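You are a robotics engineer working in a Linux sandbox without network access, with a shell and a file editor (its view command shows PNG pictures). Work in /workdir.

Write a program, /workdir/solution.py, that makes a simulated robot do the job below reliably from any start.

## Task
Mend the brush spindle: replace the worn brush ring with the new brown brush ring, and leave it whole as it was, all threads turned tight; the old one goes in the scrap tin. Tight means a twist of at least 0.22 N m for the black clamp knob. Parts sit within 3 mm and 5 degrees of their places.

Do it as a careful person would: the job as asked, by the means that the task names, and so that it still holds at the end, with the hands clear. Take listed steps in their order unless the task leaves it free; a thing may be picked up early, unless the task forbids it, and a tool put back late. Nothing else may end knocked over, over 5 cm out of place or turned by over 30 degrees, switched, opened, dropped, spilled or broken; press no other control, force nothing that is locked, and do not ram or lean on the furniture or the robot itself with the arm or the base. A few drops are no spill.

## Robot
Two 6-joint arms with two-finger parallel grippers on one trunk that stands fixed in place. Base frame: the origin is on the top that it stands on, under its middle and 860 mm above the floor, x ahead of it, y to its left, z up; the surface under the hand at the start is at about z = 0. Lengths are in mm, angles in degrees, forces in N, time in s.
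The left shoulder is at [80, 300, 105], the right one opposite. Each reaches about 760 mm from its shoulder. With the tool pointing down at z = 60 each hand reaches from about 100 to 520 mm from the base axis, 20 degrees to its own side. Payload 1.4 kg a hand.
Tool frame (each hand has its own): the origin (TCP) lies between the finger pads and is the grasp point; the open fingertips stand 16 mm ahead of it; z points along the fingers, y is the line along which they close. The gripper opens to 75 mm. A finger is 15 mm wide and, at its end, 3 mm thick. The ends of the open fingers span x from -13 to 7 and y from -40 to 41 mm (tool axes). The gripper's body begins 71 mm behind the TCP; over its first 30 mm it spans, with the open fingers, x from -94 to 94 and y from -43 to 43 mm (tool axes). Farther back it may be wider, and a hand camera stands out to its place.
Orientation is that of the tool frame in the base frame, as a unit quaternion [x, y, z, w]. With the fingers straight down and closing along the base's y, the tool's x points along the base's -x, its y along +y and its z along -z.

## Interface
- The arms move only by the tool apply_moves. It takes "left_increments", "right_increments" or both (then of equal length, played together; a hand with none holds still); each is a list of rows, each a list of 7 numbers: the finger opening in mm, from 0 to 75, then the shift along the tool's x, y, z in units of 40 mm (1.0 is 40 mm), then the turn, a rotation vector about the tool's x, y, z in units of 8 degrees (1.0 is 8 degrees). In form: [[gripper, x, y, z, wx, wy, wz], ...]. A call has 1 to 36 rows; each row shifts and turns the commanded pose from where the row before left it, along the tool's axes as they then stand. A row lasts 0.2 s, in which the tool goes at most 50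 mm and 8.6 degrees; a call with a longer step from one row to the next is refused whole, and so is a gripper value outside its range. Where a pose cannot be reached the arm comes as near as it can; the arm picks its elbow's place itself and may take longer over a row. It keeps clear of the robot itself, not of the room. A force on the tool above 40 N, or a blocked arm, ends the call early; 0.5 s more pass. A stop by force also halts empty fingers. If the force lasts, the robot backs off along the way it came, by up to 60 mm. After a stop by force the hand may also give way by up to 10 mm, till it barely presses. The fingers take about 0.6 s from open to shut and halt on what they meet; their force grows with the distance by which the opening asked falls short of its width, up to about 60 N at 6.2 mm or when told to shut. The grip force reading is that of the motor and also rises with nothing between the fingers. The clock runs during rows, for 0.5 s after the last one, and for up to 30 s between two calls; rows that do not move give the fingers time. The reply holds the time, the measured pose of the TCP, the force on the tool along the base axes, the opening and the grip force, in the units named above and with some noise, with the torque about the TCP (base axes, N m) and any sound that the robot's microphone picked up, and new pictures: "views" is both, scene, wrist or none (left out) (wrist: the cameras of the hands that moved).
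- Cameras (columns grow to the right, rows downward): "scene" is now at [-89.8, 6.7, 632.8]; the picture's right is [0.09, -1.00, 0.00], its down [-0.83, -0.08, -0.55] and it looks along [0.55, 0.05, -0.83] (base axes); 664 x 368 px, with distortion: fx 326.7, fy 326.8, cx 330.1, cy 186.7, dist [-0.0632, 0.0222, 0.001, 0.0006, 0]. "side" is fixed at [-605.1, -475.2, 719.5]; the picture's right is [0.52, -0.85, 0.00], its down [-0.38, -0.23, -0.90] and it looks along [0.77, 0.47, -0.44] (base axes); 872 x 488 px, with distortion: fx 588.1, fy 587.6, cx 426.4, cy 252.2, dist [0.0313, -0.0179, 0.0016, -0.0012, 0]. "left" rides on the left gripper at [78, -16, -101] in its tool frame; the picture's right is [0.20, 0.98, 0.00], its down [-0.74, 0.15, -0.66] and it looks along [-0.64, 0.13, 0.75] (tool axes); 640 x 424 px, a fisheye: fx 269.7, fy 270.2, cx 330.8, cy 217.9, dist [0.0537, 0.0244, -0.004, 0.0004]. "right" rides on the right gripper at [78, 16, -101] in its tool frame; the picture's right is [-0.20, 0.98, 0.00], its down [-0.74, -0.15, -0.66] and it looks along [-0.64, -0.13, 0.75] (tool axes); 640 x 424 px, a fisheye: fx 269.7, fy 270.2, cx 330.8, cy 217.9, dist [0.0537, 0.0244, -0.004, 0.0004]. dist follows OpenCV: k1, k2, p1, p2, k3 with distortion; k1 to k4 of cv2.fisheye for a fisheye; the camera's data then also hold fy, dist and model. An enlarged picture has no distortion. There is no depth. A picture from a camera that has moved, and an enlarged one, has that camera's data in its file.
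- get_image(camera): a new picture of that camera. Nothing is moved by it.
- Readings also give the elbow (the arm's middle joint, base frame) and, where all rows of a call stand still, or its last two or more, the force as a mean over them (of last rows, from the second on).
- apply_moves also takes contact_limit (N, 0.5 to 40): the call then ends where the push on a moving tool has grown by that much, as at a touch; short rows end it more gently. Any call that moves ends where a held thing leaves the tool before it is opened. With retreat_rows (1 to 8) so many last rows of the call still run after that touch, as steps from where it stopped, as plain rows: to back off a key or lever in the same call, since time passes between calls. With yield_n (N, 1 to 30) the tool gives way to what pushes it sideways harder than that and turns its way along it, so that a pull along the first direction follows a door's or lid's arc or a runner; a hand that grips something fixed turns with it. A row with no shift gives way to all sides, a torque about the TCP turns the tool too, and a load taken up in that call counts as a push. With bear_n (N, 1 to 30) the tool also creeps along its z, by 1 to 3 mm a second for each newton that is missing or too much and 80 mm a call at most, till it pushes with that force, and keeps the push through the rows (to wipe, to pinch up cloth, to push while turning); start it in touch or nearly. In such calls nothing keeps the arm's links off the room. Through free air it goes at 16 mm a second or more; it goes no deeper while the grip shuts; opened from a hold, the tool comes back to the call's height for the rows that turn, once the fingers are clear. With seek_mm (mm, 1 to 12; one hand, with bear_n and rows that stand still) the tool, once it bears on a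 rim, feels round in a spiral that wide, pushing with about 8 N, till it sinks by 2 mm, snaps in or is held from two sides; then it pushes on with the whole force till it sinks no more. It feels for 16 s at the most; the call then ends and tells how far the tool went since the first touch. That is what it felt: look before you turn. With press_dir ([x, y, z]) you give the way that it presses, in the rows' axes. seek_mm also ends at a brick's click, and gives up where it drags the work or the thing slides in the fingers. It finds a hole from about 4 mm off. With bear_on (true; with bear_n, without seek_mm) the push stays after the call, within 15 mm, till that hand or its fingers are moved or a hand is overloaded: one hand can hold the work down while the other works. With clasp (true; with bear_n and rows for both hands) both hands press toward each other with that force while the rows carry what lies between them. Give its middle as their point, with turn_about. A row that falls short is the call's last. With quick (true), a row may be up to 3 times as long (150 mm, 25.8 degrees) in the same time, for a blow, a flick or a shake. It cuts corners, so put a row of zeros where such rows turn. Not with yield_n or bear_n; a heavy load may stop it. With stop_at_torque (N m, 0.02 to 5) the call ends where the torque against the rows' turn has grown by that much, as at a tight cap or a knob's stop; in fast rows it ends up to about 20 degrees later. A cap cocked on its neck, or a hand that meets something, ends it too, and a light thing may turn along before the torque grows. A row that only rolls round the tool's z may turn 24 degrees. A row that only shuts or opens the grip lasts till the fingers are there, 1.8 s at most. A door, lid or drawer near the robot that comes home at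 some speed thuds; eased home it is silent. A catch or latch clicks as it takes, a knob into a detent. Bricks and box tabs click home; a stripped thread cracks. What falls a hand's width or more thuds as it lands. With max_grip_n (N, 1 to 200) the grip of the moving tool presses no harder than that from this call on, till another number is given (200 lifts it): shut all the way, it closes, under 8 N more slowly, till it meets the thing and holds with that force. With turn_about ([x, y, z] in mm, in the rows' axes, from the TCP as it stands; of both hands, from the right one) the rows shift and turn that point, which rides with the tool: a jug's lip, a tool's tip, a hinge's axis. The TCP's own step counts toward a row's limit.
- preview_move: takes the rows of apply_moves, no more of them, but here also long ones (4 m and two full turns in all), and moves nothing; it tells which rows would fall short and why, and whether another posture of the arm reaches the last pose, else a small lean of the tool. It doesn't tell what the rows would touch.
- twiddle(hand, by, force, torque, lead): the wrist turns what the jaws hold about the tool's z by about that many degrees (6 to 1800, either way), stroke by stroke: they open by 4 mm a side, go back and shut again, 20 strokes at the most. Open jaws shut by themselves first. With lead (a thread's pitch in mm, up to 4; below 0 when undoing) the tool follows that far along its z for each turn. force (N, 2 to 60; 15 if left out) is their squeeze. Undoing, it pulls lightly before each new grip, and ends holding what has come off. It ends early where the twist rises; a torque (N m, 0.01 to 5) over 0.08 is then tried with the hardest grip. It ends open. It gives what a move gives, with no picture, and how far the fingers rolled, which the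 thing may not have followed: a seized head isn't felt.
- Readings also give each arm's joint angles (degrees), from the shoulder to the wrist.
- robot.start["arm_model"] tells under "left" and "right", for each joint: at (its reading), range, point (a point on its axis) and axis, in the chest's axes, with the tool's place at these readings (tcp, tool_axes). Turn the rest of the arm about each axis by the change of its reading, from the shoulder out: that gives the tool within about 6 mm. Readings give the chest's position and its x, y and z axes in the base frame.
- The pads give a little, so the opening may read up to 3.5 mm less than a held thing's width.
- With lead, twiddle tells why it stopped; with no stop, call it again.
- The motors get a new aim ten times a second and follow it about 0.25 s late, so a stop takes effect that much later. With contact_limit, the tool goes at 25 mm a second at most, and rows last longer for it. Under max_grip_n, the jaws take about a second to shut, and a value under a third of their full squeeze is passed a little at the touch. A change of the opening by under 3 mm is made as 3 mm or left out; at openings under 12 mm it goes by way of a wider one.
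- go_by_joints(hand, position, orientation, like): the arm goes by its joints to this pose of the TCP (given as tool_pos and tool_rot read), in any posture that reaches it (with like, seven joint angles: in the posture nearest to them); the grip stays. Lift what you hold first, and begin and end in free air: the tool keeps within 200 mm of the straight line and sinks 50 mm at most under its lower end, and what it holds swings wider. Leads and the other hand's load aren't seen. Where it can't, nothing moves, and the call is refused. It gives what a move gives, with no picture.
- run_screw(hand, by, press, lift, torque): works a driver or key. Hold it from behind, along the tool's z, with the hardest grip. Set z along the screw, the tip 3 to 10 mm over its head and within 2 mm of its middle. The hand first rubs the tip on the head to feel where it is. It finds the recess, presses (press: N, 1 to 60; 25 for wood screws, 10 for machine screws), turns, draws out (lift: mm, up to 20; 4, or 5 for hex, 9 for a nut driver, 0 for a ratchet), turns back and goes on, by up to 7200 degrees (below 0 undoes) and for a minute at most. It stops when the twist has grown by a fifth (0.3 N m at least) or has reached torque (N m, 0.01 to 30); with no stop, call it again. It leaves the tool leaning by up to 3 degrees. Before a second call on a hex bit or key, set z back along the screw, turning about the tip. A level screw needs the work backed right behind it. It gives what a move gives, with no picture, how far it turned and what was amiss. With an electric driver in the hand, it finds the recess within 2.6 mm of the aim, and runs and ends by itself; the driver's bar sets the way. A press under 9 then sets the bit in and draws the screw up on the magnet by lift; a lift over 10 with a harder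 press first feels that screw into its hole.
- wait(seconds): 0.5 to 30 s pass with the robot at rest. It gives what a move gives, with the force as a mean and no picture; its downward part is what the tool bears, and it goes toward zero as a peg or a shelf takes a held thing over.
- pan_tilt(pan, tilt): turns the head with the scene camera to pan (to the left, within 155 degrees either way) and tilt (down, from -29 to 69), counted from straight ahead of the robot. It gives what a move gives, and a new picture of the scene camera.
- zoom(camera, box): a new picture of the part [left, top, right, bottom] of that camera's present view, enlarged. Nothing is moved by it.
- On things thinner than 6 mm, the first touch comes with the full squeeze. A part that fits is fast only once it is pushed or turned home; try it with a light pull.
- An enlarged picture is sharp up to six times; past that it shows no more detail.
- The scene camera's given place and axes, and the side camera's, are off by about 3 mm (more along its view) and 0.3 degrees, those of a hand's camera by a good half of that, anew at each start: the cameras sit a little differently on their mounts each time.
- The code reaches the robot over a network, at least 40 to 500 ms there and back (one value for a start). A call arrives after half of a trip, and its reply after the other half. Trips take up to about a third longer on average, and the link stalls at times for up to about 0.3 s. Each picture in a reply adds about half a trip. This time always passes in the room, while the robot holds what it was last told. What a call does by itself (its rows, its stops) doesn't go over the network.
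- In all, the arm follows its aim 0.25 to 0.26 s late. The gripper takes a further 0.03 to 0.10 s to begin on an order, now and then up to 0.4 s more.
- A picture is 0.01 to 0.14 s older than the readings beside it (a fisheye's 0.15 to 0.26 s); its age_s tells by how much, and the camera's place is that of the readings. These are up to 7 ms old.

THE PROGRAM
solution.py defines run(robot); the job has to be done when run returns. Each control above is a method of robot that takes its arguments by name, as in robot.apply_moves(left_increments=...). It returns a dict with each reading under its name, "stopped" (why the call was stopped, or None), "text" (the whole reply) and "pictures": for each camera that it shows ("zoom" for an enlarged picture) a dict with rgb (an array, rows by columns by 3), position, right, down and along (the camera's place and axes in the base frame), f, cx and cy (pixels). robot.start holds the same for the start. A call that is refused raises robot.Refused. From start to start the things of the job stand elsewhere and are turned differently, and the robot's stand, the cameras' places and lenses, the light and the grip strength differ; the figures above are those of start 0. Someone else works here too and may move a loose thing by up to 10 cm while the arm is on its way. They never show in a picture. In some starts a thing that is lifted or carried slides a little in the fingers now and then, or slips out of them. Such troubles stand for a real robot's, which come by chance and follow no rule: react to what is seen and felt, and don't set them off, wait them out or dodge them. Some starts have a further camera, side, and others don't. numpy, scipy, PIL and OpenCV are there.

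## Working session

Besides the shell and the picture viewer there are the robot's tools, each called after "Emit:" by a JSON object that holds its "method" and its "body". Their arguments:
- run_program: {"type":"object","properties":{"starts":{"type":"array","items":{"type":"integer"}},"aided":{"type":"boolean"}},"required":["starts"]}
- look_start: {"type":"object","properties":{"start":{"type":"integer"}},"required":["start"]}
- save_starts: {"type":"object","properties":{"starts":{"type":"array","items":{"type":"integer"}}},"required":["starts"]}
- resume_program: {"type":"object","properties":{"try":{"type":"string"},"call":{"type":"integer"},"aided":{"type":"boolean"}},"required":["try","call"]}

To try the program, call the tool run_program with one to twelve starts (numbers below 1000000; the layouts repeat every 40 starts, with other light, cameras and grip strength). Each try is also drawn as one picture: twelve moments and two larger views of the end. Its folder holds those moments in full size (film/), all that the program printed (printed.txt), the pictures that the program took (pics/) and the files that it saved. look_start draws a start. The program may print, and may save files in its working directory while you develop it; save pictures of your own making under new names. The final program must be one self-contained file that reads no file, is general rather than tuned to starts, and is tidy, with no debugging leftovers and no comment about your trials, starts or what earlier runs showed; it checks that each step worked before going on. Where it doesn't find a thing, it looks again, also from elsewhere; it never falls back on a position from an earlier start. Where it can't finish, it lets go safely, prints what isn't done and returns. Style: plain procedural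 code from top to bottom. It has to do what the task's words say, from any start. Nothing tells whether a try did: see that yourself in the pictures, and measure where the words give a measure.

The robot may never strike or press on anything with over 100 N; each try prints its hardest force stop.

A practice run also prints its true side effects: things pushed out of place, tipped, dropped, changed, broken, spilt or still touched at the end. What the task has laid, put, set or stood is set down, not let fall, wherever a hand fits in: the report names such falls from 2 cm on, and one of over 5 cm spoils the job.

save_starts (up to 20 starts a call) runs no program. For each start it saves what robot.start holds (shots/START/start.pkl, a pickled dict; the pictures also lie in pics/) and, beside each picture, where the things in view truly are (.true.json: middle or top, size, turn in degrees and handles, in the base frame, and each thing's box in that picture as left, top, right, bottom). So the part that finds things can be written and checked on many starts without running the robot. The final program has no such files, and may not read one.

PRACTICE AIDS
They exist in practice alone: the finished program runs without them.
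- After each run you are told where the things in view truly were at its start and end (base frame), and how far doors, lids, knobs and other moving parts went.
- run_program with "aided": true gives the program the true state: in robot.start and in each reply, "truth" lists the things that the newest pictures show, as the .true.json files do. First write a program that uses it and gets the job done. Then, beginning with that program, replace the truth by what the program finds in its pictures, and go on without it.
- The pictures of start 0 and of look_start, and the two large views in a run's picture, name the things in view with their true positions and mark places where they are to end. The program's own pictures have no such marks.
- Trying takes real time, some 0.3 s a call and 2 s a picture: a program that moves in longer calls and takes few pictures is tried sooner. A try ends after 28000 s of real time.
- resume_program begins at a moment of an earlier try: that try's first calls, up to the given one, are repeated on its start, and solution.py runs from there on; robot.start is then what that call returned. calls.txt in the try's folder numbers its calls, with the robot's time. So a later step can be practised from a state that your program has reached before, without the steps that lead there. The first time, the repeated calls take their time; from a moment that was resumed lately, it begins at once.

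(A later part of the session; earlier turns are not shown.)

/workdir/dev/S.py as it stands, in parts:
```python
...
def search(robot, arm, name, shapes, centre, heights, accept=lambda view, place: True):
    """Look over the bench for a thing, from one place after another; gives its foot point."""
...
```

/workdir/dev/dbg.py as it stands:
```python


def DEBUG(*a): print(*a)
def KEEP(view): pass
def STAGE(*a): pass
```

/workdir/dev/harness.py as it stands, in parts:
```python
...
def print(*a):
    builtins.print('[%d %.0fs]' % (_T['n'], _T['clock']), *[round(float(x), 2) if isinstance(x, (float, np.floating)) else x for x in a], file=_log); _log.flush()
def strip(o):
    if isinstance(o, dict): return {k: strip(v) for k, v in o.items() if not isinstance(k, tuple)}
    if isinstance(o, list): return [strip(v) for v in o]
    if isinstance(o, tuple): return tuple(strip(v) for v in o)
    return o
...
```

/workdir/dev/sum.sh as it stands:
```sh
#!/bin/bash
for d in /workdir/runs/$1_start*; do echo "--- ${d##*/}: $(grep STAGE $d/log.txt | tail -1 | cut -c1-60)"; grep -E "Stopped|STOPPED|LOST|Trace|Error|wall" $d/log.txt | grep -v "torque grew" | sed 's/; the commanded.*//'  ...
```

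```bash
cd /workdir; cp -r src src_015; dev/sum.sh 015; for d in runs/015_*; do echo "$d: likely $(grep -c likely $d/log.txt) hovers $(grep -c hover $d/log.txt) grasps $(grep -c ' grasp ' $d/log.txt) setdown $(grep -c 'set down' $d/log.txt)"; done; python3 dev/t_ins.py runs/015_* 2>/dev/null | head -1; python3 dev/t_ins.py $(ls runs | grep 015_) | awk '{print}' | cut -c1-140 | grep -E "lower|washer"
```

```text
--- 015_start12: [852 1484s] === STAGE done real 4045
[853 1487s] wall {'apply_moves': 3616, 'get_image': 148, 'zoom': 159, 'preview_move': 41} cpu 81.1 rss 301
--- 015_start13: [843 1290s] === STAGE done real 3507
[844 1292s] wall {'apply_moves': 3111, 'get_image': 137, 'zoom': 143, 'preview_move': 26} cpu 83.45 rss 312
--- 015_start14: [859 1389s] === STAGE done real 3872
[432 698s]   STOPPED stopped in row 6 (left hand): the held thing left the tool
[432 698s]   LOST worn ring
[860 1392s] wall {'apply_moves': 3452, 'get_image': 148, 'zoom': 154, 'preview_move': 34} cpu 80.98 rss 305
--- 015_start15: [845 1197s] === STAGE done real 3530
[846 1200s] wall {'apply_moves': 3210, 'get_image': 113, 'zoom': 109, 'preview_move': 19} cpu 75.37 rss 302
--- 015_start16: [844 1397s] === STAGE done real 3954
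[845 1400s] wall {'apply_moves': 3518, 'get_image': 151, 'zoom': 165, 'preview_move': 38} cpu 79.55 rss 306
--- 015_start5: [883 1202s] === STAGE done real 3446
[884 1204s] wall {'apply_moves': 3113, 'get_image': 111, 'zoom': 114, 'preview_move': 17} cpu 81.06 rss 302
--- 015_start6: [854 1182s] === STAGE done real 3421
[855 1185s] wall {'apply_moves': 3083, 'get_image': 116, 'zoom': 117, 'preview_move': 16} cpu 81.19 rss 303
--- 015_start8: [865 1338s] === STAGE done real 3678
[866 1341s] wall {'apply_moves': 3277, 'get_image': 144, 'zoom': 147, 'preview_move': 29} cpu 77.05 rss 298
runs/015_start12: likely 12 hovers 7 grasps 22 setdown 7
runs/015_start13: likely 15 hovers 7 grasps 23 setdown 7
runs/015_start14: likely 12 hovers 7 grasps 23 setdown 7
runs/015_start15: likely 12 hovers 7 grasps 22 setdown 7
runs/015_start16: likely 15 hovers 7 grasps 23 setdown 7
runs/015_start5: likely 18 hovers 9 grasps 23 setdown 7
runs/015_start6: likely 12 hovers 8 grasps 22 setdown 7
runs/015_start8: likely 15 hovers 7 grasps 23 setdown 7
12 521 lower part err [-0.4 -0.4  0. ] stand err [-0.5 -1. ] rel [0.  0.5] tilt 1 0 |  [294.16  75.25 140.09] behind 0.16 
12 697 washer part err [-0.5  0.1 -1.1] stand err [0.7 0.1] rel [-1.2  0. ] tilt 0 0 |  [295.13  74.56 140.74] behind 0.18 
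13 511 lower part err [-0.8 -0.  -0.3] stand err [-0.9  1.3] rel [ 0.1 -1.3] tilt 1 0 |  [296.63  74.64 141.53] behind 3.85 
13 688 washer part err [-1.4 -0.3 -1.1] stand err [-0.5 -0.1] rel [-0.9 -0.1] tilt 1 0 |  [296.61  74.11 142.03] behind 0.7 F
14 536 lower part err [ 1.5 -4.7  0.3] stand err [ 1.1 -5.1] rel [0.4 0.4] tilt 0 0 |  [289.36  77.46 141.81] behind 1.11 
14 707 washer part err [4.3 2.1 0.2] stand err [4.3 0.9] rel [-0.1  1.2] tilt 0 0 |  [290.61  77.42 142.71] behind 1.93 
15 526 lower part err [ 0.3 -0.1 -0.4] stand err [ 0.1 -0.8] rel [0.2 0.8] tilt 1 0 |  [295.38  74.2  139.6 ] behind 1.11 
15 692 washer part err [-1.2  0.8 -0.1] stand err [-0.   0.7] rel [-1.1  0.1] tilt 1 0 |  [296.3   74.84 141.01] behind -0.23
16 512 lower part err [ 1.1 -2.3  0.1] stand err [ 0.7 -3.1] rel [0.5 0.8] tilt 1 0 |  [292.49  75.24 142.93] behind 2.29 
16 692 washer part err [ 0.4  0.3 -0.7] stand err [2.5 0.7] rel [-2.1 -0.3] tilt 1 0 |  [293.72  75.23 142.16] behind 1.38 
t5 544 lower part err [ 0.5 -0.9  0. ] stand err [ 3.7 -0.5] rel [-3.2 -0.4] tilt 0 0 |  [295.09 124.12 142.55] behind 5.3 F
t5 734 washer part err [-0.7  0.1  0. ] stand err [2.1 0.3] rel [-2.8 -0.2] tilt 0 0 |  [295.51 124.72 141.36] behind 0.57 
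t6 509 lower part err [ 0.2  2.8 -0.1] stand err [-0.   0.8] rel [0.2 2.1] tilt 1 0 |  [296.2   73.22 140.93] behind -1.03
t6 697 washer part err [-4.3  0.2 -1. ] stand err [-3.1 -0.4] rel [-1.2  0.6] tilt 0 0 |  [298.07  72.6  142.55] behind 1.75 
t8 523 lower part err [-0.4 -0.2 -0.4] stand err [-0.7 -2. ] rel [0.3 1.8] tilt 0 0 |  [295.04  74.97 140.84] behind -0.52
t8 705 washer part err [-0.1  0.1 -0.4] stand err [1.5 0.2] rel [-1.6 -0.1] tilt 0 0 |  [295.48  75.07 140.75] behind 1.17 
```

View /workdir/runs/015_start13/film.png

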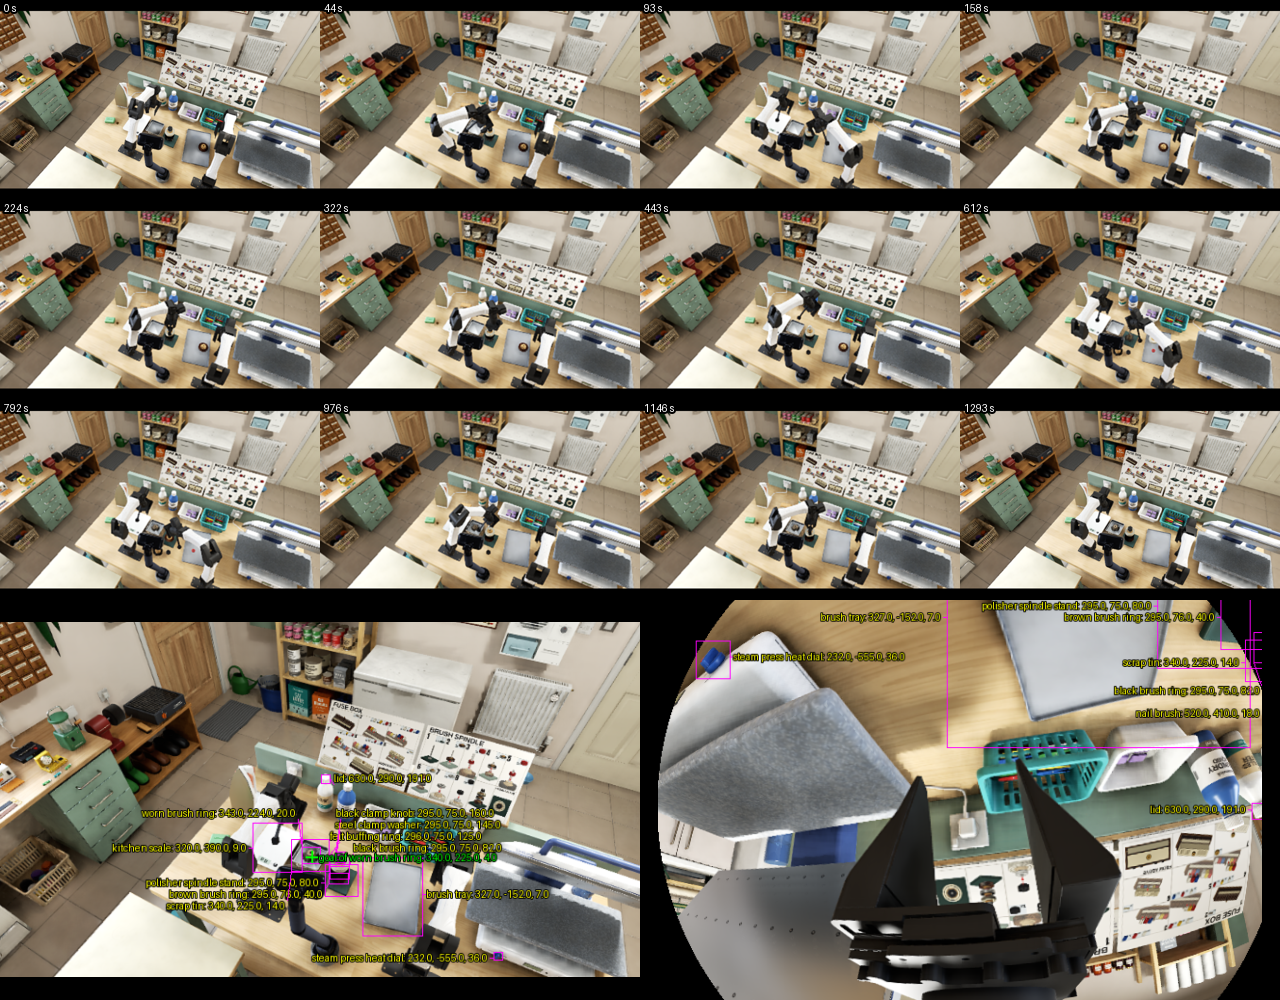

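```bash
cd /workdir; for d in runs/015_*; do echo "$d $(grep -E 'stroke' $d/log.txt | tail -2 | sed 's/off.*M/M/' | tr '\n' ' ' | tr -s ' ')"; done; echo; sed -n '/STAGE scrap/,/STAGE on brown/p' runs/015_start14/log.txt | cut -c1-150; echo; sed -n '/STAGE on brown/,/STAGE on upper/p' runs/015_start5/log.txt | cut -c1-150 | grep -v steer
```

```text
runs/015_start12 [837 1464s] stroke -53.26 150.63 M -0.04 [850 1481s] stroke -2.01 150.38 M -0.03 
runs/015_start13 [826 1271s] stroke -58.33 150.53 M -0.06 [841 1287s] stroke -4.54 150.4 M -0.11 
runs/015_start14 [844 1370s] stroke -61.0 151.26 M -0.16 [857 1386s] stroke -2.28 151.05 M 0.0 
runs/015_start15 [829 1181s] stroke -60.93 150.96 M -0.01 [843 1195s] stroke -1.96 151.49 M -0.09 
runs/015_start16 [829 1378s] stroke -59.53 150.5 M -0.04 [842 1394s] stroke -2.34 150.86 M -0.18 
runs/015_start5 [866 1185s] stroke -57.1 150.94 M -0.07 [881 1199s] stroke -1.61 150.57 M -0.07 
runs/015_start6 [837 1165s] stroke -68.96 150.51 M -0.06 [852 1180s] stroke -5.08 149.85 M -0.18 
runs/015_start8 [848 1318s] stroke -56.65 151.49 M -0.04 [863 1335s] stroke -5.22 151.13 M -0.09 

[416 672s] === STAGE scrap real 1929
[420 677s]     inspect [289.77  76.56   0.  ] -> [289.42  76.75   0.  ] support 0.66
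[421 677s]   grasp worn ring [289.42  76.75  24.  ] 0
[425 686s]     inspect [289.42  76.75  24.  ] -> [289.55  76.59  24.11] support 0.68
[425 686s]     colour [59.93 57.37 55.96] [89.42 79.14 66.  ] felt
[430 694s]     steer 5 [-0.61 -0.7   0.45]
[432 698s]   STOPPED stopped in row 6 (left hand): the held thing left the tool; the commanded pose is now the measured one
[432 698s]     drawn 131.23 F [-0.2, 0.6, 0.0]
[432 698s]   LOST worn ring
[437 704s]     inspect [289.42  76.75  24.  ] -> [289.87  76.15  23.77] support 0.68
[437 704s]     colour [46.13 44.8  43.14] [126.86 106.92  84.23] black
[440 706s]     inspect [289.42  76.75   0.  ] -> [289.76  76.27  -0.  ] support 0.59
[441 706s]   grasp worn ring [289.76  76.27  24.  ] 0
[445 714s]     inspect [289.76  76.27  24.  ] -> [289.88  76.06  24.12] support 0.68
[445 714s]     colour [56.18 53.66 52.58] [85.69 75.79 63.41] felt
[449 721s]     steer 4 [0.25 0.33 0.43]
[451 730s]     drawn 4.33 F [0.3, 0.5, -1.7]
[454 733s]     inspect [338.14 225.11  -0.  ] -> [338.27 225.01  -1.93] support 0.55
[455 733s]   set down worn ring [338.27 225.01  -0.  ] 0
[458 738s]     load [-0.28 -1.25  0.69] lean [-0.27  0.59  0.  ] support 0.67 w 29.8
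[463 746s]     touch [343.75 224.39   4.28] behind 5.47 F [-0.1, -0.2, 1.7]
[468 750s]     inspect [343.75 224.39   2.  ] -> [342.95 225.09   4.06] support 0.69
[468 750s]     colour [30.17 28.73 28.48] [137.87 119.2   97.55] black
[472 755s]     inspect [338.27 225.01  -0.  ] -> [338.33 225.14  -1.55] support 0.56
[472 755s] === STAGE on brown ring real 2107

[450 616s] === STAGE on brown ring real 1771
[452 618s]   grasp brown ring [ 282.05 -153.33    5.61] 0
[456 627s]     inspect [ 282.05 -153.33    5.61] -> [ 282.48 -153.72    5.13] support 0.69
[456 627s]     colour [27.42 11.52  6.59] [169.03 140.21 103.54] brown
[464 638s]     inspect [293.45 124.7    0.  ] -> [291.78 121.39   0.  ] support 0.5
[468 640s]     load [-1.54 -1.09  0.68] lean [0.2  0.17 0.  ] support 0.61 w 30.3
[469 640s]     hover [ 0.01 -0.31  0.  ] 0.62
[476 648s]     touch [293.56 124.03 158.2 ] behind 8.05 F [0.4, 0.7, 1.0]
[477 650s]     drawn 1.01 F [-0.3, -0.2, -1.2]
[481 651s]     load [-0.09  0.02 -0.03] lean [-0.01 -0.   -0.  ] support 0.64 w 30.3
[482 651s]     hover [0.01 0.15 0.  ] 0.62
[495 663s]     touch [294.54 123.3  142.89] behind 5.6 F [0.3, -0.2, -0.3]
[500 671s]     touch [296.2  124.09  24.09] behind 4.59 F [-0.9, -1.2, 1.8]
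[505 674s]     inspect [291.92 121.32  24.  ] -> [293.55 124.14  24.42] support 0.62
[505 674s]     colour [33.85 21.34 19.  ] [128.17 103.28  77.01] brown
[507 678s] === STAGE on lower spacer real 1907
[508 678s]   grasp lower spacer [ 386.34 -143.83    4.78] 45
[512 688s]     inspect [ 386.34 -143.83    4.78] -> [ 386.54 -143.72    5.03] support 0.0
[516 693s]     inspect [291.92 121.32  55.  ] -> [285.77 115.78  56.91] support 0.19
[518 696s]     likely [353.34 -71.83  12.  ] 0.45
[518 696s]     likely [ 536.34 -203.83   12.  ] 0.42
[518 696s]     likely [266.34 -44.83   2.  ] 0.38
[519 696s]     inspect [353.34 -71.83  12.  ] -> [347.17 -71.72  16.47] support 0.18
[520 696s]     inspect [ 536.34 -203.83   12.  ] -> [ 545.31 -204.14    7.15] support 0.14
[521 696s]     inspect [266.34 -44.83   2.  ] -> [265.57 -44.93   1.85] support 0.55
[522 696s]     inspect [ 536.34 -116.83   12.  ] -> [ 532.4  -118.08   17.15] support 0.16
[524 699s]     likely [266.34 -44.83   2.  ] 0.64
[524 699s]     likely [ 287.34 -155.83   12.  ] 0.62
[524 699s]     likely [218.34 -68.83   2.  ] 0.44
[525 699s]     inspect [266.34 -44.83   2.  ] -> [265.26 -45.36   4.47] support 0.67
[526 699s]     inspect [ 287.34 -155.83   12.  ] -> [ 289.93 -154.4     6.19] support 0.65
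[527 699s]   grasp lower spacer [ 289.93 -154.4     6.19] 0
[531 707s]     inspect [ 289.93 -154.4     6.19] -> [ 290.38 -154.4     5.22] support 0.72
[539 720s]     inspect [291.92 121.32   0.  ] -> [292.4  122.34  -0.  ] support 0.6
[543 722s]     load [-1.82 -1.03  0.61] lean [-0.04  0.16 -0.  ] support 0.8 w 24.8
[544 722s]     hover [0.04 0.1  0.  ] 0.46
[557 734s]     touch [295.09 124.12 142.55] behind 5.3 F [1.0, 0.7, 0.0]
[563 742s]     touch [296.01 124.32  54.39] behind 5.09 F [-0.8, -1.5, 4.6]
[568 746s]     inspect [292.34 122.43  55.  ] -> [292.5  125.23  55.45] support 0.56
[569 748s] === STAGE on black ring real 2061
[570 748s]   grasp black ring [213.58 -82.2    5.33] 0
[574 757s]     inspect [213.58 -82.2    5.33] -> [213.25 -82.3    5.13] support 0.73
[574 757s]     colour [8.92 8.86 9.7 ] [136.3  111.    83.07] black
[584 769s]     inspect [292.34 122.43   0.  ] -> [292.63 122.72  -0.  ] support 0.59
[588 772s]     load [ 0.05 -1.1  -0.32] lean [ 0.12 -0.25 -0.  ] support 0.72 w 30.3
[589 772s]     hover [ 0.08 -0.22  0.  ] 0.4
[600 783s]     touch [293.58 123.7  142.37] behind -1.31 F [1.9, 2.1, 0.9]
[606 790s]     touch [295.47 124.21  66.6 ] behind 6.58 F [-0.2, 0.8, 2.8]
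[611 793s]     inspect [292.86 122.65  67.  ] -> [293.39 123.94  66.8 ] support 0.65
[611 793s]     colour [14.2  14.1  15.48] [153.41 120.66  81.35] black
[613 796s] === STAGE on upper spacer real 2161
```

```bash
cd /workdir; python3 - <<'EOF'
import re,glob,numpy as np,collections
for d in sorted(glob.glob('runs/015_*')):
    L=open(d+'/log.txt').read().split('\n'); st=''; low=[]; out=[]
    for i,l in enumerate(L):
        if 'STAGE' in l: st=l.split('STAGE')[1].split('real')[0].strip()
        m=re.search(r'inspect \[(.*)\] -> \[(.*)\] support (\S+)',l)
        if m and st and float(m[3])<0.45: low.append('%s:%s%s'%(st[:9],m[3],'S' if abs(float(m[2].split()[2]))<0.01 else ''))
        if 'likely' in l and st and 'likely' not in L[i-1]: out.append(st)
    sv=[l.split('survey')[1][:70] for l in L if 'survey' in l]
    print(d[5:],'search in',out,'low',low)
    for s in sv: print('      ',s)
EOF
```

```text
015_start12 search in [] low ['on felt r:0.4S', 'knob:0.41S']
        left [294.51  75.52   1.42] [ 0.79 -0.03 57.29] 0.63 0.43 offs [-0.  
        right [291.19  75.91   4.02] [ 0.97 -0.74 57.29] 0.59 0.42 offs [-0. 
015_start13 search in ['on black ring'] low ['found:0.44S', 'found:0.44S', 'found:0.43S', 'found:0.44S', 'on black :0.09', 'on black :0.18', 'on washer:0.44S', 'knob:0.38S', 'knob:0.4S', 'knob:0.4S', 'knob:0.42S']
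        left [295.44  75.36   1.28] [ 0.74  0.3  57.29] 0.63 0.36 offs [-0.  
        right [296.36  76.13   1.31] [ 0.17 -0.28 57.3 ] 0.62 0.44 offs [-0. 
015_start14 search in [] low []
        left [290.21  76.67   1.16] [ 0.95  0.01 57.29] 0.63 0.46 offs [-0.  
        right [297.6   76.41   1.18] [ 0.78 -0.15 57.29] 0.59 0.47 offs [ 0. 
015_start15 search in [] low []
        left [294.59  74.91   1.26] [ 0.29  0.36 57.3 ] 0.63 0.4 offs [ 0.   
        right [294.7   75.22   2.48] [ 0.85 -0.19 57.29] 0.66 0.45 offs [-0. 
015_start16 search in ['on black ring'] low ['found:0.43S', 'found:0.42S', 'found:0.43S', 'found:0.43S', 'on black :0.12', 'on black :0.15', 'on washer:0.44S', 'knob:0.42S', 'knob:0.42S', 'knob:0.43S']
        left [292.72  75.58   1.08] [ 0.81  0.09 57.29] 0.63 0.42 offs [ 0.  
        right [291.66  75.46   2.48] [ 0.98 -0.21 57.29] 0.63 0.49 offs [ 0. 
015_start5 search in ['on lower spacer', 'on lower spacer'] low ['on lower :0.0', 'on lower :0.19', 'on lower :0.18', 'on lower :0.14', 'on lower :0.16', 'knob:0.44S']
        left [294.24 125.06   1.18] [ 0.62  0.06 57.3 ] 0.62 0.35 offs [ 0.  
        right [293.27 128.38  -0.91] [ 0.93  0.02 57.29] 0.58 0.4 offs [-0.  
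015_start6 search in [] low ['on felt r:0.43S', 'knob:0.39S', 'knob:0.44S']
        left [296.37  73.45  -0.27] [ 0.07  0.28 57.3 ] 0.62 0.38 offs [-0.  
        right [289.16  75.27   2.  ] [ 0.92 -0.33 57.29] 0.63 0.47 offs [ 0. 
015_start8 search in ['on upper spacer'] low ['on upper :0.0', 'on upper :0.17']
        left [294.44  75.22   1.2 ] [ 1.17 -0.1  57.29] 0.6 0.4 offs [ 0.    
        right [293.24  75.76   1.02] [ 0.68 -0.14 57.3 ] 0.61 0.43 offs [ 0. 
```

```bash
cd /workdir; wc -l src/*.py; cat dev/build.sh; ls; ls dev
```

```text
  348 src/a_kin.py
  239 src/b_see.py
  120 src/c_move.py
  270 src/d_bench.py
  270 src/e_job.py
  134 src/f_knob.py
   78 src/g_run.py
 1459 total
#!/bin/bash
# builds dev/S.py (library for offline tests) and solution.py (library + optional extra files)
cd /workdir; cat src/*.py dev/dbg.py > dev/S.py; cat dev/S.py "$@" > solution.py; python3 -m py_compile solution.py
__pycache__
dev
pics
runs
shots
solution.py
src
src_013
src_015
start0
view
S.py
ba.py
build.sh
cal005.pkl
dbg.py
draw.py
e1.py
e2.py
e3.py
e4.py
e5.py
ed.py
errfit.py
exp_head.py
fing.py
harness.py
kin.py
meas.py
p1.py
p2.py
sum.sh
t_cal.py
t_find.py
t_fit.py
t_held.py
t_ins.py
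t_load.py
t_model.py
t_plan.py
t_plane.py
t_prof.py
t_prof2.py
t_prof3.py
t_prof4.py
t_reach.py
t_sp.py
t_sp2.py
t_spin.py
t_spots.py
t_tin.py
v1.py
v2.py
```

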